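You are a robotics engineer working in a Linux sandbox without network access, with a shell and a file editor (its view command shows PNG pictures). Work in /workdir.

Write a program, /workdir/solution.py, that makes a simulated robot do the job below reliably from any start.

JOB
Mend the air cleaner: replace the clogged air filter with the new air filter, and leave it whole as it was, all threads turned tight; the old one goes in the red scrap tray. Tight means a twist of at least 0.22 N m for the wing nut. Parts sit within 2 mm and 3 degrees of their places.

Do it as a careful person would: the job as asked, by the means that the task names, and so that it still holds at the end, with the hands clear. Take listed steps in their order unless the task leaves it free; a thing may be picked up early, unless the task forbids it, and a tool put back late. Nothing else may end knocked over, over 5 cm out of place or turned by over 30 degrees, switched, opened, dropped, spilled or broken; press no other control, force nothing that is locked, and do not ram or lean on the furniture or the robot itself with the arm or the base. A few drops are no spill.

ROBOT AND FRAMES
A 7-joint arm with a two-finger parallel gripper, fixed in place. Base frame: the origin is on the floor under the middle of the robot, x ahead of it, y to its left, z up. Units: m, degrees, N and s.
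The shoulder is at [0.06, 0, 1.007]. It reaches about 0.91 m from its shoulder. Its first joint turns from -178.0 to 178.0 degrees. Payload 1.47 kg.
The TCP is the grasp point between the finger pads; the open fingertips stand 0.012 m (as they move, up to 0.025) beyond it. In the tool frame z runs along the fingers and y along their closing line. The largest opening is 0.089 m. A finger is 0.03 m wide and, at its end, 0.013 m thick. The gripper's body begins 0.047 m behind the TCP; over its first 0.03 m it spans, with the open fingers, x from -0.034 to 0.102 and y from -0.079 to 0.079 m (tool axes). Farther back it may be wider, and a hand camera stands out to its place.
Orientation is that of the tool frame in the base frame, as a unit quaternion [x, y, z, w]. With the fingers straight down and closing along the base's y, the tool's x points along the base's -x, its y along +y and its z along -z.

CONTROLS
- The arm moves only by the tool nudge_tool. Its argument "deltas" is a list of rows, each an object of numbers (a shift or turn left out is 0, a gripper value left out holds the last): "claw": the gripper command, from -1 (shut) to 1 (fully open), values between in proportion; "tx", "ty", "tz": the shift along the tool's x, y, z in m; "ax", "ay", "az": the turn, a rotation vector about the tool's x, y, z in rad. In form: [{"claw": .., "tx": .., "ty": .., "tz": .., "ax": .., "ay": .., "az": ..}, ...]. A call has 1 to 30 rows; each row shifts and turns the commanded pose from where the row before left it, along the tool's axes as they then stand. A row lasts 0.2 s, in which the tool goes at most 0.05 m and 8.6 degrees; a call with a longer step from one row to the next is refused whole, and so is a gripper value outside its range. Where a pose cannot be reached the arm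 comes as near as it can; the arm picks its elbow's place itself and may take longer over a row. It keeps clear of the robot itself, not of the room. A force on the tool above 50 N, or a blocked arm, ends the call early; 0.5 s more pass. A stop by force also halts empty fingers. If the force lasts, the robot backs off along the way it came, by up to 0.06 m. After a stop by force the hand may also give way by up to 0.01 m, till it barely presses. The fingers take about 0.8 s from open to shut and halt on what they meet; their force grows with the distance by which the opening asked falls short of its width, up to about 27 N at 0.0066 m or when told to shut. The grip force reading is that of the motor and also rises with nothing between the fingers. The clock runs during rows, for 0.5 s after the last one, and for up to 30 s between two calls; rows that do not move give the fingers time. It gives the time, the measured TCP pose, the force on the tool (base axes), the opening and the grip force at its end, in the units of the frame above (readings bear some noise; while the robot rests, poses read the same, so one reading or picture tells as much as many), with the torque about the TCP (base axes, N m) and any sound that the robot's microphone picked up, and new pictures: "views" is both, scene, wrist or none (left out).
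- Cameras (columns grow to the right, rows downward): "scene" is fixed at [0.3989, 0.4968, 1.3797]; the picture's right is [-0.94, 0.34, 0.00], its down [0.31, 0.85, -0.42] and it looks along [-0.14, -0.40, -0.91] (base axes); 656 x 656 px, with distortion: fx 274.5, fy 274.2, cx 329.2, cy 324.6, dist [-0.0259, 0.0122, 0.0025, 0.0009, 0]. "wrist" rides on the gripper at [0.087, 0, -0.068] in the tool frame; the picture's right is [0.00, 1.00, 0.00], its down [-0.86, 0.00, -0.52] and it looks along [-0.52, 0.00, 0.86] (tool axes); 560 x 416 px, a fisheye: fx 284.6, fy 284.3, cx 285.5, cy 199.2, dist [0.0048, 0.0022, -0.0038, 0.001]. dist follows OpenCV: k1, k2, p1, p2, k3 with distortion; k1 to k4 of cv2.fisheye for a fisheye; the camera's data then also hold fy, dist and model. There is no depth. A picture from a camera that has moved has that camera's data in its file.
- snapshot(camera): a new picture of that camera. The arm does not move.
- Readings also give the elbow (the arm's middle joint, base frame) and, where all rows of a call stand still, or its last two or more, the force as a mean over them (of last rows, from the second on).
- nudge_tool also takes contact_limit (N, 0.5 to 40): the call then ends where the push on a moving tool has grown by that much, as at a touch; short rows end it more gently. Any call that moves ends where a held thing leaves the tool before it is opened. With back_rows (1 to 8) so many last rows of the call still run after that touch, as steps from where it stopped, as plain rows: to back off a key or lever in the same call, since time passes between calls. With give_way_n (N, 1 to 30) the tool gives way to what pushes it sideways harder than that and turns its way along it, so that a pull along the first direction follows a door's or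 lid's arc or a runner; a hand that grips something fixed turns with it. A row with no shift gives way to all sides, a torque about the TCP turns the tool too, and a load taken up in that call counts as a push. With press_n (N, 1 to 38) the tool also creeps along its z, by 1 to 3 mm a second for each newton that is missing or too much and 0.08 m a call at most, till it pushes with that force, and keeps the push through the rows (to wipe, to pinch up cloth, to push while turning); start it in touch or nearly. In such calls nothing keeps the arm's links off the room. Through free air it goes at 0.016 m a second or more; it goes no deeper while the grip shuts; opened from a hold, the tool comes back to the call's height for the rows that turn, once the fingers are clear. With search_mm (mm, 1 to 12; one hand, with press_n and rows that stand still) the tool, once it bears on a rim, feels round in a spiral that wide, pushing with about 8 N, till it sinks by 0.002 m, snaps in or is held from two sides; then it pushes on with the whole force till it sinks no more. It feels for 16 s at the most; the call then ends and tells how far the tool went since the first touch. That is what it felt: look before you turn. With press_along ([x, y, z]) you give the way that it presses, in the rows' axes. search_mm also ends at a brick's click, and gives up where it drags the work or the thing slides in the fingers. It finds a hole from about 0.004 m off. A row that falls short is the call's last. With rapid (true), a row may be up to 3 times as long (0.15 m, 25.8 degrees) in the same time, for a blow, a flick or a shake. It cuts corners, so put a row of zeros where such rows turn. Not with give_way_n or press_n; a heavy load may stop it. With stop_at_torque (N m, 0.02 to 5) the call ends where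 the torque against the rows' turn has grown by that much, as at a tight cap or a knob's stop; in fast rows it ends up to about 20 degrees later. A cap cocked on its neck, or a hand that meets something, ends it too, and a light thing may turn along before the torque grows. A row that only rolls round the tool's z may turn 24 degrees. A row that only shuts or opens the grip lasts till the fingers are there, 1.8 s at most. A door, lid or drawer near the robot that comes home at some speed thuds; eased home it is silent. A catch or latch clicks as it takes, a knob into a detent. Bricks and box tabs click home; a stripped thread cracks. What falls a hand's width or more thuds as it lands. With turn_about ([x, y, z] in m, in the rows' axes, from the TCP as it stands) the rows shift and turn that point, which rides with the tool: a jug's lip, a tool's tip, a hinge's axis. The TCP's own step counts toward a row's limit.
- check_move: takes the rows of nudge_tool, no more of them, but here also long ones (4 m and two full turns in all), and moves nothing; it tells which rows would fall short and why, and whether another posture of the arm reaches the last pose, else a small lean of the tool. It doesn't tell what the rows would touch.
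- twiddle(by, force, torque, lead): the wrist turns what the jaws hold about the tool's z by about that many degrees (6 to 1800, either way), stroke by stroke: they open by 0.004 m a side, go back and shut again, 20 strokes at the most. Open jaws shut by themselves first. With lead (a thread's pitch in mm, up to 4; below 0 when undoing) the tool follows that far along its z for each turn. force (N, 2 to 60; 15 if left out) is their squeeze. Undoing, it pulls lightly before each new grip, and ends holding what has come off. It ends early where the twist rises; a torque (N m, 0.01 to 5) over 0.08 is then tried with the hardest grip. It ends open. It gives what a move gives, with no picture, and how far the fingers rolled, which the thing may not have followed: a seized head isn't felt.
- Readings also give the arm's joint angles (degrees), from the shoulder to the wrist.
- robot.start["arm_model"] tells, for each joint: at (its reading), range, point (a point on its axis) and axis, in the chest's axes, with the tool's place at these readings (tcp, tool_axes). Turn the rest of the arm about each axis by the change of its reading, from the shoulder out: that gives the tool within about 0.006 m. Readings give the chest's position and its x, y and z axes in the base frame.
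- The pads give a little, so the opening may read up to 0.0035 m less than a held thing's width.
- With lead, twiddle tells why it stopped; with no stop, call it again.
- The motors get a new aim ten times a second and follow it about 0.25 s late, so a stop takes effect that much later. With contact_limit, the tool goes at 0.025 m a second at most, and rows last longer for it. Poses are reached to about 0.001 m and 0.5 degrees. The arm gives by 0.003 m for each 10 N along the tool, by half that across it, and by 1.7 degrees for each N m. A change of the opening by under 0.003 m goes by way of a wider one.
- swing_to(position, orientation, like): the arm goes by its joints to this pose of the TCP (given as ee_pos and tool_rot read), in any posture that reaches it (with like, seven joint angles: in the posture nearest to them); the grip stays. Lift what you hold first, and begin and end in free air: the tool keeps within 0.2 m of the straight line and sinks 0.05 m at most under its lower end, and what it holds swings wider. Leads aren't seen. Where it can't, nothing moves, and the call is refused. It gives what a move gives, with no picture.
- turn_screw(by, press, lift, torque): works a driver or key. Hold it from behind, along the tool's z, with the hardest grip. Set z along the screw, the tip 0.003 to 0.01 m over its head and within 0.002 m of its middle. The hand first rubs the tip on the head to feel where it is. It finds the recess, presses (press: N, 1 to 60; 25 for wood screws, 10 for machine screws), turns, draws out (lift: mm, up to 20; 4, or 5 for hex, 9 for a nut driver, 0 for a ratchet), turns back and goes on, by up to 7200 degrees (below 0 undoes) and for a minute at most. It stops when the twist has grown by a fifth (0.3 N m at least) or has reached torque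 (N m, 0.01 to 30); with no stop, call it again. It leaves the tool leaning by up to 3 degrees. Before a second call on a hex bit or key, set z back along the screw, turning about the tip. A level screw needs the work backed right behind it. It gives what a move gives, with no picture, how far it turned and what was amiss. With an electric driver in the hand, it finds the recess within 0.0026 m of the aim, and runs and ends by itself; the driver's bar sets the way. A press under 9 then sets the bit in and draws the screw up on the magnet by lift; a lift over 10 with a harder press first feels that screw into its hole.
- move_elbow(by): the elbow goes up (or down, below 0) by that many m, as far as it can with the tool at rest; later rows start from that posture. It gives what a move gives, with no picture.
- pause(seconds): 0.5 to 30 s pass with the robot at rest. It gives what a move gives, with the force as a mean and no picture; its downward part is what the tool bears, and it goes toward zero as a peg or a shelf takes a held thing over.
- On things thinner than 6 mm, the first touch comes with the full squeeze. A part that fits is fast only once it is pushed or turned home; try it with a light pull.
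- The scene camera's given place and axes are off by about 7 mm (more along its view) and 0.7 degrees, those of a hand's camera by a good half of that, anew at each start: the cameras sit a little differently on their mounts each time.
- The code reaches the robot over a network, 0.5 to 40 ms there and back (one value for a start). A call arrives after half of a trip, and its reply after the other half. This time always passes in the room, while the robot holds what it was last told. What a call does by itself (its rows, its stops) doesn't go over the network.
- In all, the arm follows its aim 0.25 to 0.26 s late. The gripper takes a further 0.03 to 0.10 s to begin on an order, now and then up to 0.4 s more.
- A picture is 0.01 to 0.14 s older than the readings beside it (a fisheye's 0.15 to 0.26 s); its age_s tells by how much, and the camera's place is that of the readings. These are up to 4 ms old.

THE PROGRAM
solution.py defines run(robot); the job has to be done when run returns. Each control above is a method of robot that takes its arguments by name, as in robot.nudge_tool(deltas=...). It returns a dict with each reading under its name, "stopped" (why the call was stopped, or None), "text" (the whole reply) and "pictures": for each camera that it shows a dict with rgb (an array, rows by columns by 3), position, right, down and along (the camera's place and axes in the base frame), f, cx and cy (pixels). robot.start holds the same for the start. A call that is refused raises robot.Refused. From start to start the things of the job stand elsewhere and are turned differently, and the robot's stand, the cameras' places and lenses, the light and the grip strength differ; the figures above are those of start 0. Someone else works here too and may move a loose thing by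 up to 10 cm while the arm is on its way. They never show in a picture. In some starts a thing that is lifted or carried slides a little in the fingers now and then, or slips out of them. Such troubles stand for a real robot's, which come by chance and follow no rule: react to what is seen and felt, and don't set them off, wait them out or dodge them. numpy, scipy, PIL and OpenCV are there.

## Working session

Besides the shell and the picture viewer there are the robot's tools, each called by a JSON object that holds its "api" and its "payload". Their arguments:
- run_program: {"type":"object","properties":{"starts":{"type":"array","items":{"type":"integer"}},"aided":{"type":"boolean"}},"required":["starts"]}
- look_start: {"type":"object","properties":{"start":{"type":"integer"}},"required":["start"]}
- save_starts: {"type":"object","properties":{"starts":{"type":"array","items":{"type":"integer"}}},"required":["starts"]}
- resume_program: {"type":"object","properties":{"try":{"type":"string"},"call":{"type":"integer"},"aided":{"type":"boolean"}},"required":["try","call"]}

Start 0 reads:
t: 0.0
ee_pos: [0.21, 0.325, 1.0557]
tool_rot: [0.0, 1.0, 0.0, 0.0]
contact_force: [-0.5, -0.1, 0.5]
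ft_torque: [0.01, -0.03, -0.01]
finger_gap: 0.0888
finger_force: 0.1
joint angles: [64.8, -23.6, 0.3, 125.4, 0.1, 78.2, -114.9]
elbow: [0.0332, -0.0624, 1.298]
chest position: [-0.0001, 0.0, 1.007]
chest axes: [[1.0, 0.0, 0.0], [0.0, 1.0, 0.0], [0.0, 0.0, 1.0]]
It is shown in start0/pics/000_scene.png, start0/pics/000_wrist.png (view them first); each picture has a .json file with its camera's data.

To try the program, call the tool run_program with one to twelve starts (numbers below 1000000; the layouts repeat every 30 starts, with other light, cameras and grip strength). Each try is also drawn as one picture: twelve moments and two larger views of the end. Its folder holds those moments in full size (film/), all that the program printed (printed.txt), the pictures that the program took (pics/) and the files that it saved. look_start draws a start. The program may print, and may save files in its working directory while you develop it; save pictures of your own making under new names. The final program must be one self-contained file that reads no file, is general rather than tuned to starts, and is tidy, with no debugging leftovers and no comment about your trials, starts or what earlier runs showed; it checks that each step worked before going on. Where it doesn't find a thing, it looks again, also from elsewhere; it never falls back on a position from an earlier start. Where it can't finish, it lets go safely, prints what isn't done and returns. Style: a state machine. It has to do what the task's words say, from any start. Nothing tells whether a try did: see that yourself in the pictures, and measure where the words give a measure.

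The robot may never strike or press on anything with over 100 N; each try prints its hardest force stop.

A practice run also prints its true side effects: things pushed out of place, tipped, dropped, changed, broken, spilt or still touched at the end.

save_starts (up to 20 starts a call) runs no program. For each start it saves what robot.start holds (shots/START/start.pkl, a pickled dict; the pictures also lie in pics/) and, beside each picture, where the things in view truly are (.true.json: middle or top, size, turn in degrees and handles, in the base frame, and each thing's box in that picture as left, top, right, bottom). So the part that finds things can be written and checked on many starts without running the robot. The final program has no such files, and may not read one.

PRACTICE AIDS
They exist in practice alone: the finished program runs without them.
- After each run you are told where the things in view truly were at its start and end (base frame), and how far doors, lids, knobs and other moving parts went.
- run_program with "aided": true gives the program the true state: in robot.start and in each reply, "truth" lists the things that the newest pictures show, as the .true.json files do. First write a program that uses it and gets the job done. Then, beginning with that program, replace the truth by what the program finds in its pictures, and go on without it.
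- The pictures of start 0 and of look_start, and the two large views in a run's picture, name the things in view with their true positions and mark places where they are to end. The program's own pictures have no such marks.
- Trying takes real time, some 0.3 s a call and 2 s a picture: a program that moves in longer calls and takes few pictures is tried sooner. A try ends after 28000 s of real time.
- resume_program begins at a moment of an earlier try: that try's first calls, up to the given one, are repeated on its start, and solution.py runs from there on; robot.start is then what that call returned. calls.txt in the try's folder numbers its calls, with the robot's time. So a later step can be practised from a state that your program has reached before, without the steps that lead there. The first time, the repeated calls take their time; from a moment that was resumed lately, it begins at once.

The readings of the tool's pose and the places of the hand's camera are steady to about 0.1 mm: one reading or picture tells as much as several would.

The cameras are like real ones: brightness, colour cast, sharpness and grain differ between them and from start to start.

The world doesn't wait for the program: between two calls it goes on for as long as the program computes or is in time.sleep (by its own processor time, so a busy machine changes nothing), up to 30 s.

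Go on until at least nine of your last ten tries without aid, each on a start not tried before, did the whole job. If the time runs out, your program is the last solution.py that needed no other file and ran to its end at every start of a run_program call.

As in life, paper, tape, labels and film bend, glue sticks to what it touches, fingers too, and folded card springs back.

```bash
cd /workdir; ls -laR . | head -50; cat start0/pics/*.json
```

```text
.:
total 16
drwxr-xr-x  4 agent agent 4096 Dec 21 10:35 .
drwxr-xr-x 22 root  root  4096 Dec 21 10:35 ..
drwxr-xr-x  2 agent agent 4096 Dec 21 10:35 pics
drwxr-xr-x  3 agent agent 4096 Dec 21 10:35 start0

./pics:
total 8
drwxr-xr-x 2 agent agent 4096 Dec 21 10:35 .
drwxr-xr-x 4 agent agent 4096 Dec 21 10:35 ..

./start0:
total 12
drwxr-xr-x 3 agent agent 4096 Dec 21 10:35 .
drwxr-xr-x 4 agent agent 4096 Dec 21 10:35 ..
drwxr-xr-x 2 agent agent 4096 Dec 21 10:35 pics

./start0/pics:
total 828
drwxr-xr-x 2 agent agent   4096 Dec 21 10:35 .
drwxr-xr-x 3 agent agent   4096 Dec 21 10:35 ..
-rw-r--r-- 1 agent agent    275 Jan  1  1970 000_scene.json
-rw-r--r-- 1 agent agent 546589 Jan  1  1970 000_scene.png
-rw-r--r-- 1 agent agent    269 Jan  1  1970 000_wrist.json
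-rw-r--r-- 1 agent agent 278815 Jan  1  1970 000_wrist.png
{"position": [0.3989, 0.4968, 1.3797], "right": [-0.9409, 0.3386, 0.0], "down": [0.3069, 0.853, -0.4221], "along": [-0.1429, -0.3972, -0.9066], "f": 274.5, "cx": 329.2, "cy": 324.6, "fy": 274.2, "dist": [-0.0259, 0.0122, 0.0025, 0.0009, 0], "model": "radial", "age_s": 0.055}{"position": [0.1239, 0.3252, 1.1242], "right": [0.0008, 1.0, 0.0004], "down": [0.855, -0.0009, 0.5185], "along": [0.5185, -0.0001, -0.855], "f": 284.6, "cx": 285.5, "cy": 199.2, "fy": 284.3, "dist": [0.0048, 0.0022, -0.0038, 0.001], "model": "fisheye", "age_s": 0.164}
```

View /workdir/start0/pics/000_scene.png

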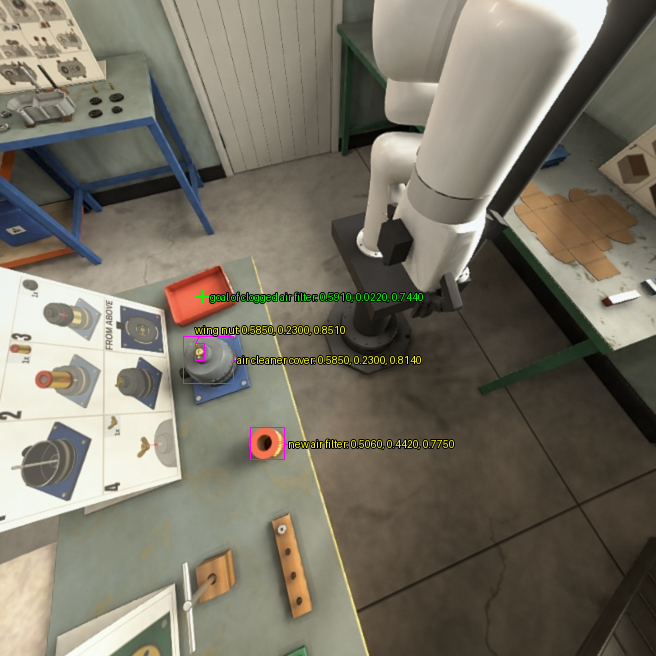

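View /workdir/start0/pics/000_wrist.png

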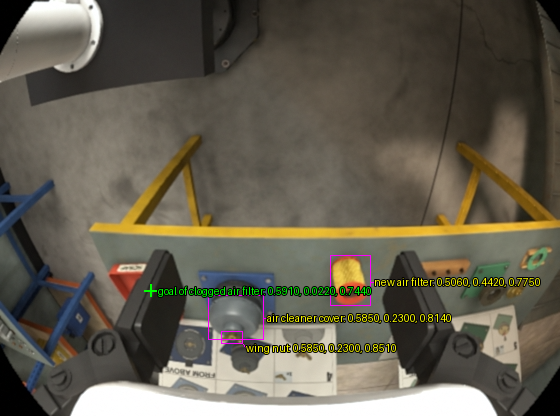

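{"api": "save_starts", "payload": {"starts": [0,1,2,3,4,5,6,7,8,9,10,11,12,13,14,15,16,17,18,19]}}

```text
shots/0: start.pkl, pics/000_scene.true.json, pics/000_wrist.true.json
shots/1: start.pkl, pics/000_scene.true.json, pics/000_wrist.true.json
shots/2: start.pkl, pics/000_scene.true.json, pics/000_wrist.true.json
shots/3: start.pkl, pics/000_scene.true.json, pics/000_wrist.true.json
shots/4: start.pkl, pics/000_scene.true.json, pics/000_wrist.true.json
shots/5: start.pkl, pics/000_scene.true.json, pics/000_wrist.true.json
shots/6: start.pkl, pics/000_scene.true.json, pics/000_wrist.true.json
shots/7: start.pkl, pics/000_scene.true.json, pics/000_wrist.true.json
shots/8: start.pkl, pics/000_scene.true.json, pics/000_wrist.true.json
shots/9: start.pkl, pics/000_scene.true.json, pics/000_wrist.true.json
shots/10: start.pkl, pics/000_scene.true.json, pics/000_wrist.true.json
shots/11: start.pkl, pics/000_scene.true.json, pics/000_wrist.true.json
shots/12: start.pkl, pics/000_scene.true.json, pics/000_wrist.true.json
shots/13: start.pkl, pics/000_scene.true.json, pics/000_wrist.true.json
shots/14: start.pkl, pics/000_scene.true.json, pics/000_wrist.true.json
shots/15: start.pkl, pics/000_scene.true.json, pics/000_wrist.true.json
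shots/16: start.pkl, pics/000_scene.true.json, pics/000_wrist.true.json
shots/17: start.pkl, pics/000_scene.true.json, pics/000_wrist.true.json
shots/18: start.pkl, pics/000_scene.true.json, pics/000_wrist.true.json
shots/19: start.pkl, pics/000_scene.true.json, pics/000_wrist.true.json
```

```bash
cd /workdir; nproc; free -g; python3 -c "import cv2, scipy, numpy, PIL; print(cv2.__version__, scipy.__version__, numpy.__version__, PIL.__version__)"; python3 --version; pip list 2>/dev/null | head -50
```

```text
2
               total        used        free      shared  buff/cache   available
Mem:               3           0           3           0           0           3
Swap:              0           0           0
4.12.0 1.16.1 2.3.5 12.3.0
Python 3.13.15
```

```bash
cd /workdir; ls shots/0 shots/0/pics; cat shots/0/pics/*.true.json; python3 -c "
import pickle
s=pickle.load(open('shots/0/start.pkl','rb'))
for k,v in s.items():
    if k=='pictures':
        for c,p in v.items():
            print(c,{a:(b if a!='rgb' else b.shape) for a,b in p.items()})
    else: print(k,repr(v))
"
python3 -c "
import cv2,numpy as np
im=cv2.imread('shots/0/pics/000_scene.png')
cv2.imwrite('/tmp/a.png',cv2.resize(im[250:540,0:300],None,fx=4,fy=4,interpolation=cv2.INTER_CUBIC))
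ims=[cv2.resize(cv2.imread(f'shots/{i}/pics/000_scene.png'),(492,492),interpolation=cv2.INTER_AREA) for i in range(20)]
cv2.imwrite('/tmp/m1.png',np.vstack([np.hstack(ims[r*4:r*4+4]) for r in range(3)]))
cv2.imwrite('/tmp/m2.png',np.vstack([np.hstack(ims[r*4:r*4+4]) for r in range(3,5)]))
"
```

```text
shots/0:
pics
start.pkl

shots/0/pics:
000_scene.json
000_scene.png
000_scene.true.json
000_wrist.json
000_wrist.png
000_wrist.true.json
{"time_s": 0.0, "things": [{"name": "new air filter", "centre": [0.506, 0.442, 0.775], "size": [0.057, 0.057, 0.07], "yaw": -76.0, "tilt": 0, "foot_top_z": [0.74, 0.81], "box": [250, 427, 284, 459]}, {"name": "air cleaner cover", "centre": [0.585, 0.23, 0.814], "size": [0.104, 0.104, 0.055], "yaw": -90.0, "tilt": 0, "foot_top_z": [0.787, 0.842], "box": [183, 336, 233, 383]}, {"name": "wing nut", "centre": [0.585, 0.23, 0.851], "size": [0.038, 0.015, 0.018], "yaw": -90.0, "tilt": 0, "foot_top_z": [0.842, 0.86], "box": [195, 343, 204, 360]}, {"name": "scrap", "top": [0.591, 0.022, 0.744], "size": [0.119, 0.154], "yaw": -82.0}]}{"time_s": 0.0, "things": [{"name": "new air filter", "centre": [0.506, 0.442, 0.775], "size": [0.057, 0.057, 0.07], "yaw": -76.0, "tilt": 0, "foot_top_z": [0.74, 0.81], "box": [330, 255, 370, 305]}, {"name": "air cleaner cover", "centre": [0.585, 0.23, 0.814], "size": [0.104, 0.104, 0.055], "yaw": -90.0, "tilt": 0, "foot_top_z": [0.787, 0.842], "box": [208, 295, 263, 339]}, {"name": "wing nut", "centre": [0.585, 0.23, 0.851], "size": [0.038, 0.015, 0.018], "yaw": -90.0, "tilt": 0, "foot_top_z": [0.842, 0.86], "box": [221, 331, 242, 343]}, {"name": "scrap", "top": [0.591, 0.022, 0.744], "size": [0.119, 0.154], "yaw": -82.0}]}stopped None
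text 't: 0.0\nee_pos: [0.21, 0.325, 1.0557]\ntool_rot: [0.0, 1.0, 0.0, 0.0]\ncontact_force: [-0.5, -0.1, 0.5]\nft_torque: [0.01, -0.03, -0.01]\nfinger_gap: 0.0888\nfinger_force: 0.1\njoint angles: [64.8, -23.6, 0.3, 125.4, 0.1, 78.2, -114.9]\nelbow: [0.0332, -0.0624, 1.298]\nchest position: [-0.0001, 0.0, 1.007]\nchest axes: [[1.0, 0.0, 0.0], [0.0, 1.0, 0.0], [0.0, 0.0, 1.0]]'
t 0.0
ee_pos [0.21, 0.325, 1.0557]
tool_rot [0.0, 1.0, 0.0, 0.0]
contact_force [-0.5, -0.1, 0.5]
ft_torque [0.01, -0.03, -0.01]
finger_gap 0.0888
finger_force 0.1
joint angles [64.8, -23.6, 0.3, 125.4, 0.1, 78.2, -114.9]
elbow [0.0332, -0.0624, 1.298]
chest position [-0.0001, 0.0, 1.007]
chest axes [[1.0, 0.0, 0.0], [0.0, 1.0, 0.0], [0.0, 0.0, 1.0]]
scene {'position': array([0.3989, 0.4968, 1.3797]), 'right': array([-0.9409,  0.3386,  0.    ]), 'down': array([ 0.3069,  0.853 , -0.4221]), 'along': array([-0.1429, -0.3972, -0.9066]), 'f': 274.5, 'cx': 329.2, 'cy': 324.6, 'fy': 274.2, 'dist': array([-0.0259,  0.0122,  0.0025,  0.0009,  0.    ]), 'model': 'radial', 'age_s': 0.055, 'rgb': (656, 656, 3)}
wrist {'position': array([0.1239, 0.3252, 1.1242]), 'right': array([8.e-04, 1.e+00, 4.e-04]), 'down': array([ 0.855 , -0.0009,  0.5185]), 'along': array([ 5.185e-01, -1.000e-04, -8.550e-01]), 'f': 284.6, 'cx': 285.5, 'cy': 199.2, 'fy': 284.3, 'dist': array([ 0.0048,  0.0022, -0.0038,  0.001 ]), 'model': 'fisheye', 'age_s': 0.164, 'rgb': (416, 560, 3)}
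arm_model {'at': [64.81, -23.59, 0.35, 125.36, 0.14, 78.23, -114.9], 'range': [[-175.0, 175.0], [-116.0, 118.0], [-175.0, 175.0], [-3.0, 181.0], [-175.0, 175.0], [-95.0, 178.0], [-175.0, 175.0]], 'point': [[0.06, 0.0, 0.0], [0.06, 0.0, 0.0], [0.0101, -0.1061, 0.2685], [0.0303, -0.0624, 0.2895], [0.178, 0.2561, 0.2955], [0.178, 0.2561, 0.2955], [0.21, 0.3251, 0.1985]], 'axis': [[0.0, 0.0, 1.0], [-0.9049, 0.4257, 0.0], [-0.1703, -0.3621, 0.9165], [-0.9072, 0.4206, -0.0024], [0.4122, 0.8879, -0.2041], [-0.907, 0.4211, 0.0], [0.0, -0.0001, -1.0]], 'slides': [False, False, False, False, False, False, False], 'tcp': [0.21, 0.325, 0.0487], 'tool_axes': [[-1.0, 0.0, 0.0], [0.0, 1.0, -0.0001], [0.0, -0.0001, -1.0]]}
```

View /tmp/a.png

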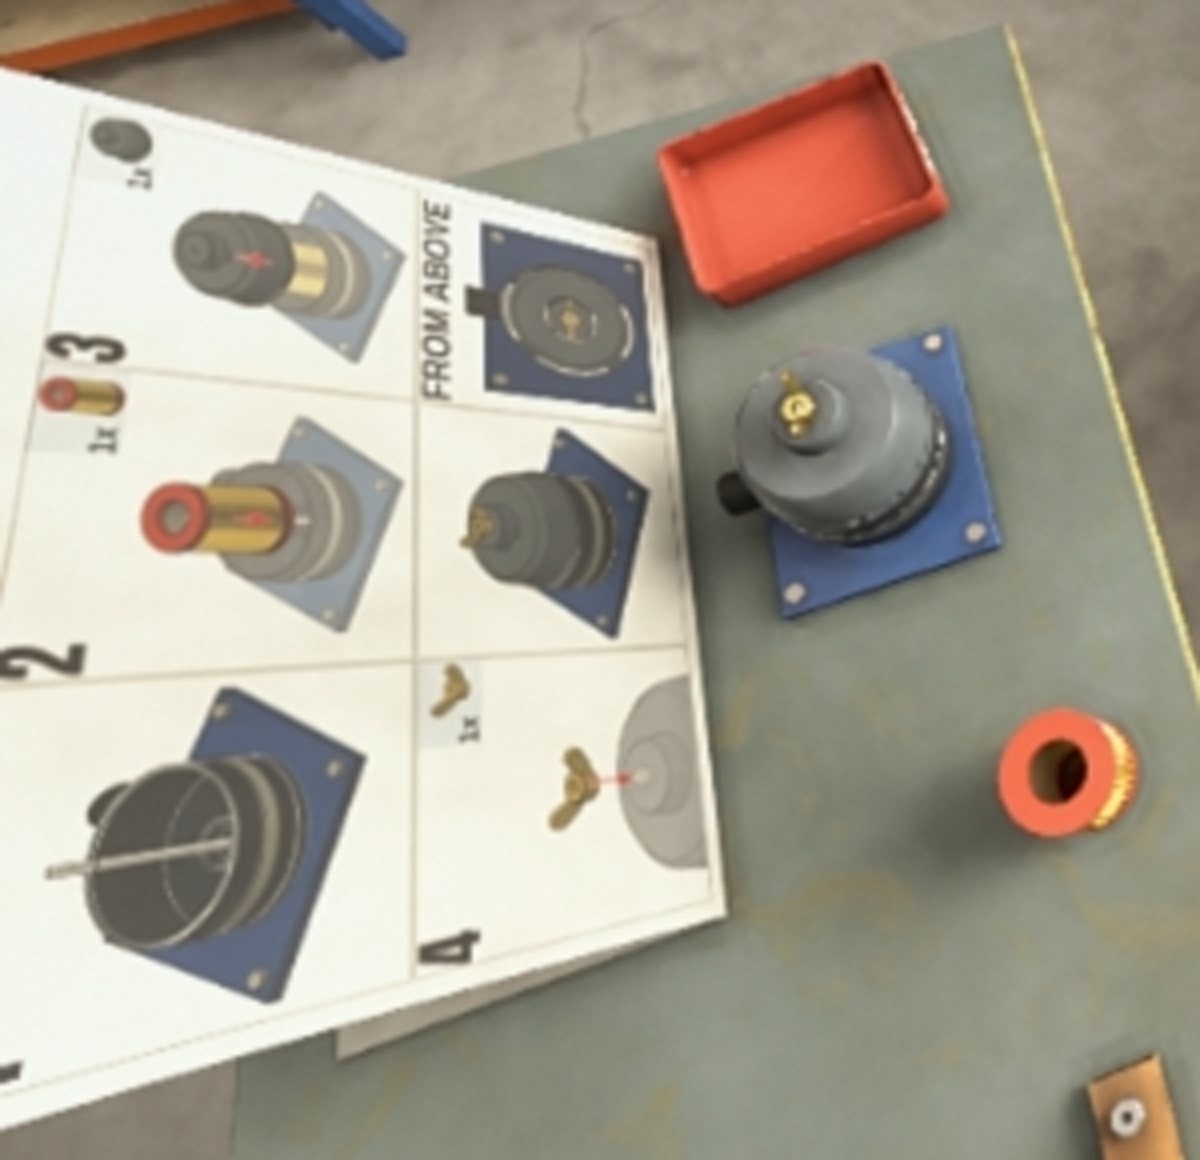

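View /tmp/m1.png

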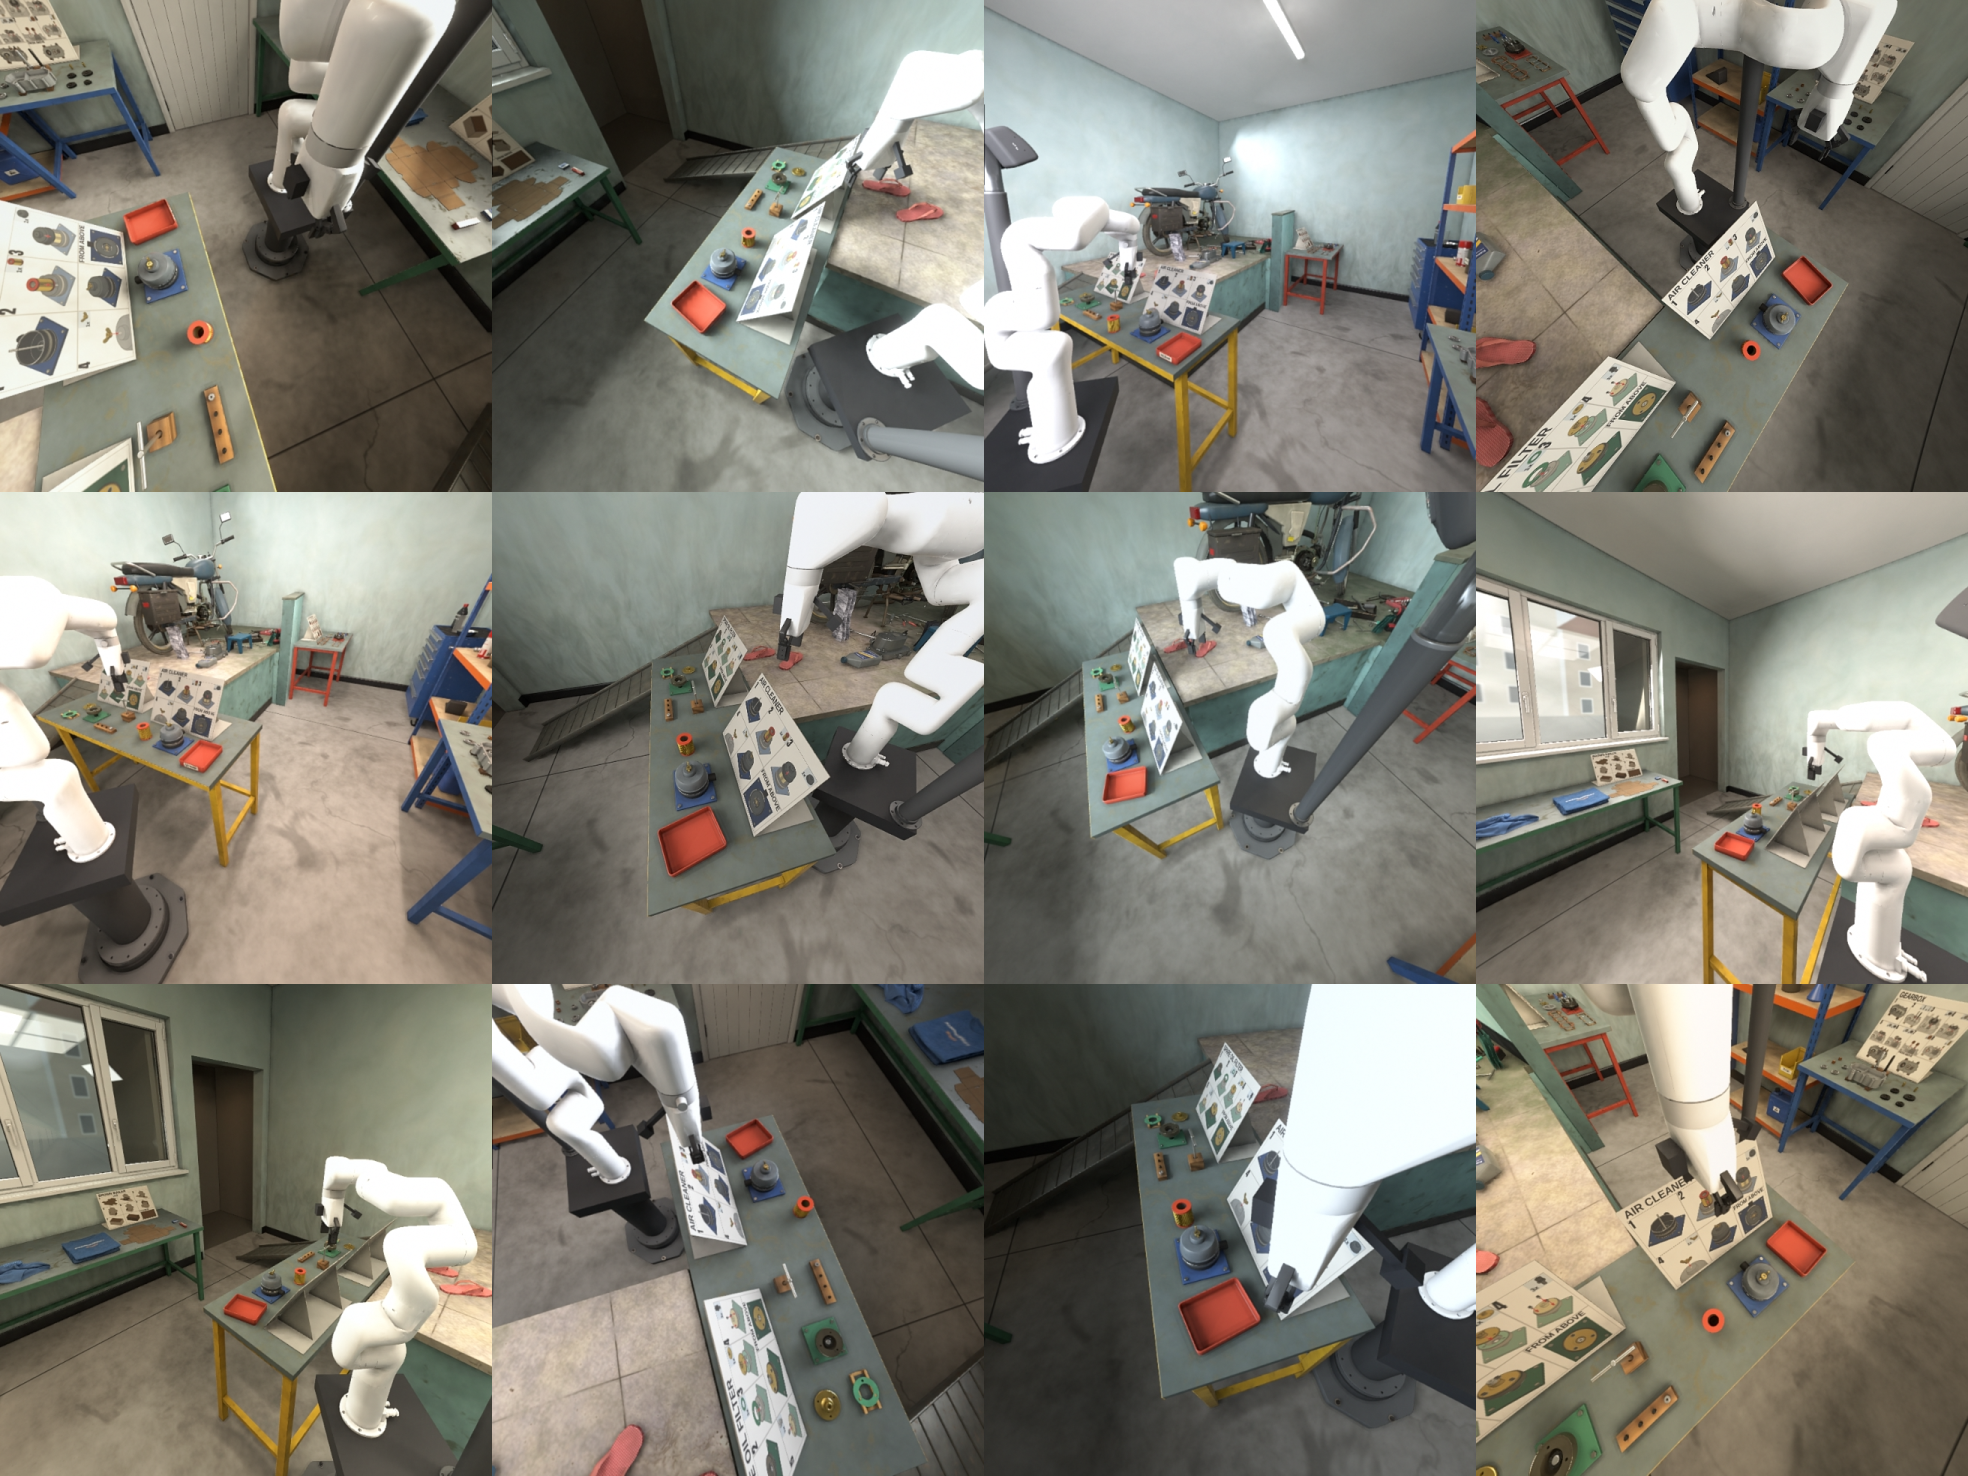

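{"api": "save_starts", "payload": {"starts": [20,21,22,23,24,25,26,27,28,29]}}

```text
shots/20: start.pkl, pics/000_scene.true.json, pics/000_wrist.true.json
shots/21: start.pkl, pics/000_scene.true.json, pics/000_wrist.true.json
shots/22: start.pkl, pics/000_scene.true.json, pics/000_wrist.true.json
shots/23: start.pkl, pics/000_scene.true.json, pics/000_wrist.true.json
shots/24: start.pkl, pics/000_scene.true.json, pics/000_wrist.true.json
shots/25: start.pkl, pics/000_scene.true.json, pics/000_wrist.true.json
shots/26: start.pkl, pics/000_scene.true.json, pics/000_wrist.true.json
shots/27: start.pkl, pics/000_scene.true.json, pics/000_wrist.true.json
shots/28: start.pkl, pics/000_scene.true.json, pics/000_wrist.true.json
shots/29: start.pkl, pics/000_scene.true.json, pics/000_wrist.true.json
```

```bash
cd /workdir; python3 -c "
import pickle,json,numpy as np
for i in range(30):
    s=pickle.load(open(f'shots/{i}/start.pkl','rb'))
    t=json.load(open(f'shots/{i}/pics/000_scene.true.json'))
    print(i,s['ee_pos'],s['tool_rot'],s['joint angles'],s['chest position'],'cam',s['pictures']['scene']['position'], s['pictures']['scene']['f'])
    for th in t['things']:
        print('    ',th['name'],th.get('centre',th.get('top')),th['size'],th['yaw'],th.get('foot_top_z'))
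"

```

```text
0 [0.21, 0.325, 1.0557] [0.0, 1.0, 0.0, 0.0] [64.8, -23.6, 0.3, 125.4, 0.1, 78.2, -114.9] [-0.0001, 0.0, 1.007] cam [0.3989 0.4968 1.3797] 274.5
     new air filter [0.506, 0.442, 0.775] [0.057, 0.057, 0.07] -76.0 [0.74, 0.81]
     air cleaner cover [0.585, 0.23, 0.814] [0.104, 0.104, 0.055] -90.0 [0.787, 0.842]
     wing nut [0.585, 0.23, 0.851] [0.038, 0.015, 0.018] -90.0 [0.842, 0.86]
     scrap [0.591, 0.022, 0.744] [0.119, 0.154] -82.0 None
1 [0.463, -0.0036, 1.1392] [0.0, 1.0, 0.0, 0.0] [101.1, -53.2, -54.7, 98.0, -44.8, 112.0, -139.5] [0.0, 0.0, 1.007] cam [0.0546 0.4985 1.5405] 308.2
     new air filter [0.625, 0.277, 0.775] [0.057, 0.057, 0.07] 180.0 [0.74, 0.81]
     air cleaner cover [0.527, 0.414, 0.814] [0.104, 0.104, 0.055] 135.0 [0.787, 0.842]
     wing nut [0.527, 0.414, 0.851] [0.038, 0.015, 0.018] 135.0 [0.842, 0.86]
     scrap [0.399, 0.542, 0.744] [0.119, 0.154] 122.0 None
     air cleaner leaflet [0.404, 0.22, 0.873] [0.42, 0.193, 0.265] 139.0 [0.74, 1.005]
     short socket wrench [0.757, 0.092, 0.807] [0.014, 0.1, 0.126] -135.0 [0.744, 0.87]
2 [0.1878, 0.4572, 1.0394] [0.0, 1.0, 0.0, 0.0] [73.9, -0.9, 0.5, 106.1, 0.0, 74.9, -105.6] [-0.0001, -0.0002, 1.0071] cam [ 0.4018 -0.6422  1.3856] 316.5
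     new air filter [0.069, 0.569, 0.775] [0.057, 0.057, 0.07] -143.0 [0.74, 0.81]
     air cleaner cover [0.251, 0.506, 0.814] [0.104, 0.104, 0.055] -45.0 [0.787, 0.842]
     wing nut [0.251, 0.506, 0.851] [0.038, 0.015, 0.018] -45.0 [0.842, 0.86]
     scrap [0.391, 0.327, 0.744] [0.119, 0.154] -46.0 None
     air cleaner leaflet [0.405, 0.64, 0.873] [0.42, 0.193, 0.265] -43.0 [0.74, 1.005]
     red scrap tray [0.391, 0.327, 0.756] [0.125, 0.16, 0.032] -46.0 [0.74, 0.772]
3 [-0.1389, 0.3661, 1.1408] [0.0, 1.0, 0.0, 0.0] [118.2, -10.3, 0.3, 99.4, 0.0, 90.9, -61.5] [-0.0001, 0.0, 1.007] cam [0.3973 0.4977 1.5397] 267.7
     new air filter [0.373, 0.597, 0.775] [0.057, 0.057, 0.07] 151.0 [0.74, 0.81]
     air cleaner cover [0.23, 0.615, 0.814] [0.104, 0.104, 0.055] 180.0 [0.787, 0.842]
     wing nut [0.23, 0.615, 0.851] [0.038, 0.015, 0.018] 180.0 [0.842, 0.86]
     scrap [0.03, 0.621, 0.744] [0.119, 0.154] 168.0 None
4 [0.1804, 0.4497, 1.0568] [0.0, 1.0, 0.0, 0.0] [74.4, -2.7, 0.6, 105.3, 0.0, 77.4, -105.0] [-0.0001, 0.0001, 1.007] cam [ 0.402  -0.4936  1.3824] 302.7
     new air filter [0.193, 0.538, 0.775] [0.057, 0.057, 0.07] -105.0 [0.74, 0.81]
     air cleaner cover [0.322, 0.435, 0.814] [0.104, 0.104, 0.055] -45.0 [0.787, 0.842]
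     wing nut [0.322, 0.435, 0.851] [0.038, 0.015, 0.018] -45.0 [0.842, 0.86]
     scrap [0.437, 0.285, 0.744] [0.119, 0.154] -42.0 None
     air cleaner leaflet [0.422, 0.61, 0.873] [0.42, 0.193, 0.265] -47.0 [0.74, 1.005]
     short socket wrench [0.092, 0.757, 0.807] [0.014, 0.1, 0.126] 45.0 [0.744, 0.87]
     oil plunger [0.018, 0.646, 0.756] [0.015, 0.015, 0.022] -45.0 [0.745, 0.767]
     rotor screw [-0.008, 0.673, 0.755] [0.01, 0.01, 0.016] -45.0 [0.747, 0.763]
     red scrap tray [0.437, 0.285, 0.756] [0.125, 0.16, 0.032] -42.0 [0.74, 0.772]
     rotor screw [-0.034, 0.699, 0.755] [0.01, 0.01, 0.016] -45.0 [0.747, 0.763]
5 [0.3769, 0.0951, 1.1263] [0.0, 1.0, 0.0, 0.0] [64.6, -34.4, -32.0, 115.7, -17.5, 94.3, -144.0] [-0.0001, -0.0, 1.0071] cam [0.2228 0.6452 1.3811] 279.3
     new air filter [0.645, 0.305, 0.775] [0.057, 0.057, 0.07] 160.0 [0.74, 0.81]
     air cleaner cover [0.527, 0.414, 0.814] [0.104, 0.104, 0.055] 135.0 [0.787, 0.842]
     wing nut [0.527, 0.414, 0.851] [0.038, 0.015, 0.018] 135.0 [0.842, 0.86]
     scrap [0.422, 0.554, 0.744] [0.119, 0.154] 148.0 None
     air cleaner leaflet [0.357, 0.244, 0.873] [0.42, 0.193, 0.265] 135.0 [0.74, 1.005]
6 [0.4569, -0.2365, 1.101] [0.0, 1.0, 0.0, 0.0] [-32.7, -2.8, 1.9, 98.1, 0.1, 84.7, 149.1] [-0.0, 0.0001, 1.0071] cam [0.0517 0.4952 1.5407] 277.1
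     new air filter [0.769, 0.02, 0.775] [0.057, 0.057, 0.07] 178.0 [0.74, 0.81]
     air cleaner cover [0.704, 0.166, 0.814] [0.104, 0.104, 0.055] 135.0 [0.787, 0.842]
     wing nut [0.704, 0.166, 0.851] [0.038, 0.015, 0.018] 135.0 [0.842, 0.86]
     scrap [0.583, 0.284, 0.744] [0.119, 0.154] 122.0 None
     air cleaner leaflet [0.562, -0.017, 0.873] [0.42, 0.193, 0.265] 135.0 [0.74, 1.005]
7 [0.3197, -0.3114, 1.1118] [0.0, 1.0, 0.0, 0.0] [-50.1, -13.5, -0.1, 107.4, 0.0, 86.1, 129.8] [0.0, -0.0001, 1.0068] cam [0.0552 0.6438 1.3862] 275.6
     new air filter [0.687, -0.44, 0.775] [0.057, 0.057, 0.07] 115.0 [0.74, 0.81]
     air cleaner cover [0.615, -0.28, 0.814] [0.104, 0.104, 0.055] 90.0 [0.787, 0.842]
     wing nut [0.615, -0.28, 0.851] [0.038, 0.015, 0.018] 90.0 [0.842, 0.86]
     scrap [0.607, -0.099, 0.744] [0.119, 0.154] 100.0 None
     air cleaner leaflet [0.395, -0.394, 0.873] [0.42, 0.193, 0.265] 89.0 [0.74, 1.005]
8 [0.0946, -0.3839, 1.1443] [0.0, 1.0, -0.001, 0.0] [-84.7, -16.1, -0.1, 104.4, 0.0, 91.7, 95.1] [-0.0001, -0.0001, 1.0071] cam [0.4    0.4925 1.5441] 350.3
     new air filter [0.115, -0.68, 0.775] [0.057, 0.057, 0.07] 25.0 [0.74, 0.81]
     air cleaner cover [0.272, -0.598, 0.814] [0.104, 0.104, 0.055] 45.0 [0.787, 0.842]
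     wing nut [0.272, -0.598, 0.851] [0.038, 0.015, 0.018] 45.0 [0.842, 0.86]
     scrap [0.401, -0.449, 0.744] [0.119, 0.154] 61.0 None
     air cleaner leaflet [0.111, -0.429, 0.873] [0.42, 0.193, 0.265] 46.0 [0.74, 1.005]
9 [0.3964, -0.2389, 1.0624] [0.001, 1.0, 0.0, 0.0] [-40.1, -13.0, 4.2, 114.9, 1.0, 78.1, 143.8] [-0.0, 0.0001, 1.0071] cam [ 0.4007 -0.6476  1.5393] 309.4
     new air filter [0.71, -0.389, 0.775] [0.057, 0.057, 0.07] -12.0 [0.74, 0.81]
     air cleaner cover [0.615, -0.23, 0.814] [0.104, 0.104, 0.055] 90.0 [0.787, 0.842]
     wing nut [0.615, -0.23, 0.851] [0.038, 0.015, 0.018] 90.0 [0.842, 0.86]
     scrap [0.622, -0.03, 0.744] [0.119, 0.154] 108.0 None
     air cleaner leaflet [0.388, -0.243, 0.873] [0.42, 0.193, 0.265] 88.0 [0.74, 1.005]
     red scrap tray [0.622, -0.03, 0.756] [0.125, 0.16, 0.032] 108.0 [0.74, 0.772]
10 [0.414, 0.3247, 1.082] [0.0, 1.0, 0.0, 0.0] [41.8, 0.4, 0.7, 97.6, 0.0, 82.0, -137.5] [0.0, -0.0, 1.0069] cam [0.4024 0.4956 1.3806] 351.4
     new air filter [0.783, 0.119, 0.775] [0.057, 0.057, 0.07] -130.0 [0.74, 0.81]
     air cleaner cover [0.668, 0.202, 0.814] [0.104, 0.104, 0.055] 135.0 [0.787, 0.842]
     wing nut [0.668, 0.202, 0.851] [0.038, 0.015, 0.018] 135.0 [0.842, 0.86]
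     scrap [0.537, 0.325, 0.744] [0.119, 0.154] 146.0 None
     red scrap tray [0.537, 0.325, 0.756] [0.125, 0.16, 0.032] 146.0 [0.74, 0.772]
     air cleaner leaflet [0.491, 0.051, 0.873] [0.42, 0.193, 0.265] 137.0 [0.74, 1.005]
11 [0.2797, 0.4526, 1.0917] [0.0, 1.0, 0.0, 0.0] [63.8, 5.2, 0.4, 90.3, 0.0, 84.5, -115.9] [0.0001, -0.0, 1.0071] cam [0.3978 0.6472 1.3797] 263.9
     new air filter [0.401, 0.614, 0.775] [0.057, 0.057, 0.07] -28.0 [0.74, 0.81]
     air cleaner cover [0.23, 0.615, 0.814] [0.104, 0.104, 0.055] 180.0 [0.787, 0.842]
     wing nut [0.23, 0.615, 0.851] [0.038, 0.015, 0.018] -180.0 [0.842, 0.86]
     scrap [0.051, 0.606, 0.744] [0.119, 0.154] -175.0 None
     air cleaner leaflet [0.23, 0.374, 0.873] [0.42, 0.193, 0.265] 180.0 [0.74, 1.005]
     red scrap tray [0.051, 0.606, 0.756] [0.125, 0.16, 0.032] -175.0 [0.74, 0.772]
     short socket wrench [0.62, 0.55, 0.807] [0.014, 0.1, 0.126] -90.0 [0.744, 0.87]
12 [0.1077, 0.4195, 1.0548] [0.0, 1.0, 0.0, 0.0] [82.8, -11.1, 0.6, 114.4, 0.1, 76.8, -96.7] [0.0001, 0.0, 1.0071] cam [0.2202 0.6463 1.3798] 339.3
     new air filter [0.112, 0.572, 0.775] [0.057, 0.057, 0.07] 168.0 [0.74, 0.81]
     air cleaner cover [0.32, 0.535, 0.814] [0.104, 0.104, 0.055] 0.0 [0.787, 0.842]
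     wing nut [0.32, 0.535, 0.851] [0.038, 0.015, 0.018] 0.0 [0.842, 0.86]
     scrap [0.504, 0.507, 0.744] [0.119, 0.154] -2.0 None
     oil plunger [-0.044, 0.47, 0.756] [0.015, 0.015, 0.022] 0.0 [0.745, 0.767]
     short socket wrench [-0.07, 0.6, 0.807] [0.014, 0.1, 0.126] 90.0 [0.744, 0.87]
     rotor screw [-0.082, 0.47, 0.755] [0.01, 0.01, 0.016] 0.0 [0.747, 0.763]
     rotor screw [-0.118, 0.47, 0.755] [0.01, 0.01, 0.016] 0.0 [0.747, 0.763]
     rotor screw [-0.154, 0.47, 0.755] [0.01, 0.01, 0.016] 0.0 [0.747, 0.763]
13 [0.499, 0.09, 1.0417] [0.0, 1.0, 0.0, 0.0] [97.4, -28.0, -70.8, 110.0, -26.7, 81.0, -146.6] [-0.0001, 0.0001, 1.007] cam [0.2254 0.6481 1.3813] 263.2
     new air filter [0.77, 0.1, 0.775] [0.057, 0.057, 0.07] -166.0 [0.74, 0.81]
     air cleaner cover [0.633, 0.308, 0.814] [0.104, 0.104, 0.055] 135.0 [0.787, 0.842]
     wing nut [0.633, 0.308, 0.851] [0.038, 0.015, 0.018] 135.0 [0.842, 0.86]
     scrap [0.505, 0.421, 0.744] [0.119, 0.154] 124.0 None
     air cleaner leaflet [0.481, 0.146, 0.873] [0.42, 0.193, 0.265] 136.0 [0.74, 1.005]
     short socket wrench [0.863, -0.014, 0.807] [0.014, 0.1, 0.126] -135.0 [0.744, 0.87]
     red scrap tray [0.505, 0.421, 0.756] [0.125, 0.16, 0.032] 124.0 [0.74, 0.772]
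14 [0.2597, -0.3292, 1.1019] [0.0, 1.0, 0.0, 0.0] [-57.2, -17.7, -1.3, 112.8, -0.4, 84.9, 121.6] [-0.0001, -0.0001, 1.0071] cam [0.0516 0.6426 1.5441] 273.2
     new air filter [0.603, -0.36, 0.775] [0.057, 0.057, 0.07] 55.0 [0.74, 0.81]
     air cleaner cover [0.665, -0.18, 0.814] [0.104, 0.104, 0.055] 90.0 [0.787, 0.842]
     wing nut [0.665, -0.18, 0.851] [0.038, 0.015, 0.018] 90.0 [0.842, 0.86]
     scrap [0.644, -0.011, 0.744] [0.119, 0.154] 109.0 None
     air cleaner leaflet [0.424, -0.18, 0.873] [0.42, 0.193, 0.265] 90.0 [0.74, 1.005]
15 [0.337, 0.3174, 1.1411] [0.0, 1.0, 0.0, 0.0] [48.7, -9.4, 0.2, 98.4, 0.0, 91.0, -131.1] [0.0002, 0.0001, 1.007] cam [0.2235 0.6452 1.3815] 350.7
     new air filter [0.749, 0.038, 0.775] [0.057, 0.057, 0.07] -130.0 [0.74, 0.81]
     air cleaner cover [0.668, 0.202, 0.814] [0.104, 0.104, 0.055] 135.0 [0.787, 0.842]
     wing nut [0.668, 0.202, 0.851] [0.038, 0.015, 0.018] 135.0 [0.842, 0.86]
     scrap [0.538, 0.35, 0.744] [0.119, 0.154] 126.0 None
     red scrap tray [0.538, 0.35, 0.756] [0.125, 0.16, 0.032] 126.0 [0.74, 0.772]
16 [0.4333, 0.1875, 1.051] [0.0, 1.0, 0.0, 0.0] [66.3, -14.9, -35.0, 115.7, -8.7, 76.8, -145.8] [-0.0, 0.0002, 1.0071] cam [0.2244 0.6464 1.3812] 283.0
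     new air filter [0.776, 0.123, 0.775] [0.057, 0.057, 0.07] -172.0 [0.74, 0.81]
     air cleaner cover [0.668, 0.202, 0.814] [0.104, 0.104, 0.055] 135.0 [0.787, 0.842]
     wing nut [0.668, 0.202, 0.851] [0.038, 0.015, 0.018] 135.0 [0.842, 0.86]
     scrap [0.543, 0.362, 0.744] [0.119, 0.154] 123.0 None
     air cleaner leaflet [0.453, 0.096, 0.873] [0.42, 0.193, 0.265] 132.0 [0.74, 1.005]
     red scrap tray [0.543, 0.362, 0.756] [0.125, 0.16, 0.032] 123.0 [0.74, 0.772]
17 [0.0922, 0.4366, 1.0718] [0.0, 1.0, 0.0, 0.0] [85.1, -8.1, 0.6, 108.5, 0.1, 79.5, -94.3] [0.0, 0.0001, 1.0069] cam [0.3973 0.6466 1.3801] 281.9
     new air filter [0.385, 0.587, 0.775] [0.057, 0.057, 0.07] 12.0 [0.74, 0.81]
     air cleaner cover [0.435, 0.38, 0.814] [0.104, 0.104, 0.055] -90.0 [0.787, 0.842]
     wing nut [0.435, 0.38, 0.851] [0.038, 0.015, 0.018] -90.0 [0.842, 0.86]
     scrap [0.426, 0.178, 0.744] [0.119, 0.154] -96.0 None
18 [0.2184, 0.2917, 1.0415] [0.0, 1.0, 0.0, 0.0] [62.3, -28.8, -0.6, 131.7, -0.3, 77.1, -118.2] [-0.0001, 0.0, 1.007] cam [0.3984 0.4977 1.3794] 312.7
     new air filter [0.439, 0.531, 0.775] [0.057, 0.057, 0.07] 166.0 [0.74, 0.81]
     air cleaner cover [0.435, 0.28, 0.814] [0.104, 0.104, 0.055] -90.0 [0.787, 0.842]
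     wing nut [0.435, 0.28, 0.851] [0.038, 0.015, 0.018] -90.0 [0.842, 0.86]
     scrap [0.453, 0.074, 0.744] [0.119, 0.154] -82.0 None
     red scrap tray [0.453, 0.074, 0.756] [0.125, 0.16, 0.032] -82.0 [0.74, 0.772]
19 [0.3979, -0.2911, 1.0834] [0.0, 1.0, 0.0, 0.0] [-29.4, -6.5, -10.6, 104.8, -1.2, 81.5, 140.2] [-0.0, 0.0, 1.0071] cam [ 0.2232 -0.6465  1.3804] 250.0
     new air filter [0.678, -0.25, 0.775] [0.057, 0.057, 0.07] 22.0 [0.74, 0.81]
     air cleaner cover [0.506, -0.463, 0.814] [0.104, 0.104, 0.055] -135.0 [0.787, 0.842]
     wing nut [0.506, -0.463, 0.851] [0.038, 0.015, 0.018] -135.0 [0.842, 0.86]
     scrap [0.381, -0.592, 0.744] [0.119, 0.154] -133.0 None
20 [0.3756, -0.371, 1.0696] [0.0, 1.0, 0.0, 0.0] [-49.4, 1.5, -0.2, 98.3, 0.0, 80.2, 130.4] [-0.0002, 0.0001, 1.0068] cam [0.0551 0.6436 1.3858] 263.5
     new air filter [0.594, -0.424, 0.775] [0.057, 0.057, 0.07] 137.0 [0.74, 0.81]
     air cleaner cover [0.615, -0.28, 0.814] [0.104, 0.104, 0.055] 90.0 [0.787, 0.842]
     wing nut [0.615, -0.28, 0.851] [0.038, 0.015, 0.018] 90.0 [0.842, 0.86]
     scrap [0.655, -0.105, 0.744] [0.119, 0.154] 97.0 None
     air cleaner leaflet [0.394, -0.211, 0.873] [0.42, 0.193, 0.265] 92.0 [0.74, 1.005]
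     short socket wrench [0.55, -0.67, 0.807] [0.014, 0.1, 0.126] 180.0 [0.744, 0.87]
21 [0.0569, 0.3872, 1.0674] [0.0, 1.0, 0.0, 0.0] [90.2, -17.8, 0.2, 118.5, 0.1, 79.3, -89.6] [0.0, -0.0002, 1.0069] cam [0.0501 0.6477 1.3792] 252.2
     new air filter [0.166, 0.662, 0.775] [0.057, 0.057, 0.07] -118.0 [0.74, 0.81]
     air cleaner cover [0.393, 0.505, 0.814] [0.104, 0.104, 0.055] -45.0 [0.787, 0.842]
     wing nut [0.393, 0.505, 0.851] [0.038, 0.015, 0.018] -45.0 [0.842, 0.86]
     scrap [0.526, 0.391, 0.744] [0.119, 0.154] -34.0 None
22 [0.2765, 0.3794, 1.1107] [0.0, 1.0, -0.001, 0.001] [33.8, -8.3, 24.1, 101.5, 3.3, 86.1, -122.5] [-0.0, -0.0001, 1.0068] cam [0.4011 0.644  1.5417] 291.7
     new air filter [0.78, -0.016, 0.775] [0.057, 0.057, 0.07] -50.0 [0.74, 0.81]
     air cleaner cover [0.704, 0.166, 0.814] [0.104, 0.104, 0.055] 135.0 [0.787, 0.842]
     wing nut [0.704, 0.166, 0.851] [0.038, 0.015, 0.018] 135.0 [0.842, 0.86]
     scrap [0.529, 0.309, 0.744] [0.119, 0.154] 134.0 None
     red scrap tray [0.529, 0.309, 0.756] [0.125, 0.16, 0.032] 134.0 [0.74, 0.772]
23 [0.4321, -0.1655, 1.1298] [0.0, 1.0, 0.0, 0.0] [-45.8, -13.3, 18.5, 103.4, 4.2, 89.3, 152.2] [0.0, 0.0, 1.007] cam [0.0568 0.646  1.5449] 281.3
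     new air filter [0.593, -0.421, 0.775] [0.057, 0.057, 0.07] -25.0 [0.74, 0.81]
     air cleaner cover [0.665, -0.18, 0.814] [0.104, 0.104, 0.055] 90.0 [0.787, 0.842]
     wing nut [0.665, -0.18, 0.851] [0.038, 0.015, 0.018] 90.0 [0.842, 0.86]
     scrap [0.66, 0.028, 0.744] [0.119, 0.154] 76.0 None
     air cleaner leaflet [0.44, -0.105, 0.873] [0.42, 0.193, 0.265] 90.0 [0.74, 1.005]
24 [0.4419, 0.1849, 1.1004] [0.0, 1.0, 0.0, 0.001] [73.9, -14.3, -41.4, 105.9, -9.5, 85.0, -145.8] [-0.0, 0.0, 1.0069] cam [ 0.053  -0.4965  1.5403] 278.5
     new air filter [0.631, -0.473, 0.775] [0.057, 0.057, 0.07] 71.0 [0.74, 0.81]
     air cleaner cover [0.615, -0.23, 0.814] [0.104, 0.104, 0.055] 90.0 [0.787, 0.842]
     wing nut [0.615, -0.23, 0.851] [0.038, 0.015, 0.018] 90.0 [0.842, 0.86]
     scrap [0.643, -0.006, 0.744] [0.119, 0.154] 91.0 None
     red scrap tray [0.643, -0.006, 0.756] [0.125, 0.16, 0.032] 91.0 [0.74, 0.772]
25 [-0.1485, 0.3627, 1.0942] [0.0, 1.0, 0.0, 0.0] [127.6, -11.6, -6.8, 108.3, -1.4, 83.2, -58.8] [-0.0001, 0.0002, 1.0069] cam [0.3961 0.5027 1.5405] 253.0
     new air filter [0.034, 0.683, 0.775] [0.057, 0.057, 0.07] 162.0 [0.74, 0.81]
     air cleaner cover [0.18, 0.576, 0.814] [0.104, 0.104, 0.055] -45.0 [0.787, 0.842]
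     wing nut [0.18, 0.576, 0.851] [0.038, 0.015, 0.018] -45.0 [0.842, 0.86]
     scrap [0.318, 0.484, 0.744] [0.119, 0.154] -32.0 None
26 [0.4073, 0.2194, 1.0623] [0.0, 1.0, 0.0, 0.0] [54.5, -14.2, -19.4, 115.2, -4.8, 78.2, -143.4] [-0.0001, -0.0, 1.0069] cam [0.0521 0.4989 1.5393] 278.8
     new air filter [0.454, 0.548, 0.775] [0.057, 0.057, 0.07] 150.0 [0.74, 0.81]
     air cleaner cover [0.23, 0.615, 0.814] [0.104, 0.104, 0.055] 180.0 [0.787, 0.842]
     wing nut [0.23, 0.615, 0.851] [0.038, 0.015, 0.018] 180.0 [0.842, 0.86]
     scrap [0.027, 0.603, 0.744] [0.119, 0.154] 163.0 None
     air cleaner leaflet [0.239, 0.384, 0.873] [0.42, 0.193, 0.265] -179.0 [0.74, 1.005]
27 [0.2174, 0.332, 1.0706] [0.0, 1.0, 0.0, 0.0] [64.4, -21.6, 0.2, 121.3, 0.1, 80.3, -115.4] [0.0001, -0.0001, 1.007] cam [0.0527 0.6474 1.3798] 260.4
     new air filter [0.46, 0.572, 0.775] [0.057, 0.057, 0.07] -58.0 [0.74, 0.81]
     air cleaner cover [0.28, 0.615, 0.814] [0.104, 0.104, 0.055] 180.0 [0.787, 0.842]
     wing nut [0.28, 0.615, 0.851] [0.038, 0.015, 0.018] 180.0 [0.842, 0.86]
     scrap [0.076, 0.6, 0.744] [0.119, 0.154] -173.0 None
     air cleaner leaflet [0.221, 0.384, 0.873] [0.42, 0.193, 0.265] 177.0 [0.74, 1.005]
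     red scrap tray [0.076, 0.6, 0.756] [0.125, 0.16, 0.032] -173.0 [0.74, 0.772]
28 [0.1754, 0.5025, 1.0423] [0.0, 1.0, 0.0, 0.0] [63.2, 7.4, 15.0, 95.9, -2.0, 76.9, -101.5] [-0.0, 0.0, 1.0071] cam [0.3977 0.4989 1.3793] 256.1
     new air filter [0.759, 0.224, 0.775] [0.057, 0.057, 0.07] -166.0 [0.74, 0.81]
     air cleaner cover [0.633, 0.308, 0.814] [0.104, 0.104, 0.055] 135.0 [0.787, 0.842]
     wing nut [0.633, 0.308, 0.851] [0.038, 0.015, 0.018] 135.0 [0.842, 0.86]
     scrap [0.484, 0.435, 0.744] [0.119, 0.154] 131.0 None
     red scrap tray [0.484, 0.435, 0.756] [0.125, 0.16, 0.032] 131.0 [0.74, 0.772]
29 [0.3807, 0.0921, 1.0759] [0.0, 1.0, 0.0, 0.0] [67.9, -38.0, -36.5, 124.5, -21.5, 87.8, -141.4] [-0.0001, -0.0001, 1.0069] cam [ 0.053  -0.6438  1.3827] 268.2
     new air filter [0.566, 0.433, 0.775] [0.057, 0.057, 0.07] 19.0 [0.74, 0.81]
     air cleaner cover [0.635, 0.28, 0.814] [0.104, 0.104, 0.055] -90.0 [0.787, 0.842]
     scrap [0.593, 0.064, 0.744] [0.119, 0.154] -93.0 None
     red scrap tray [0.593, 0.064, 0.756] [0.125, 0.16, 0.032] -93.0 [0.74, 0.772]
```

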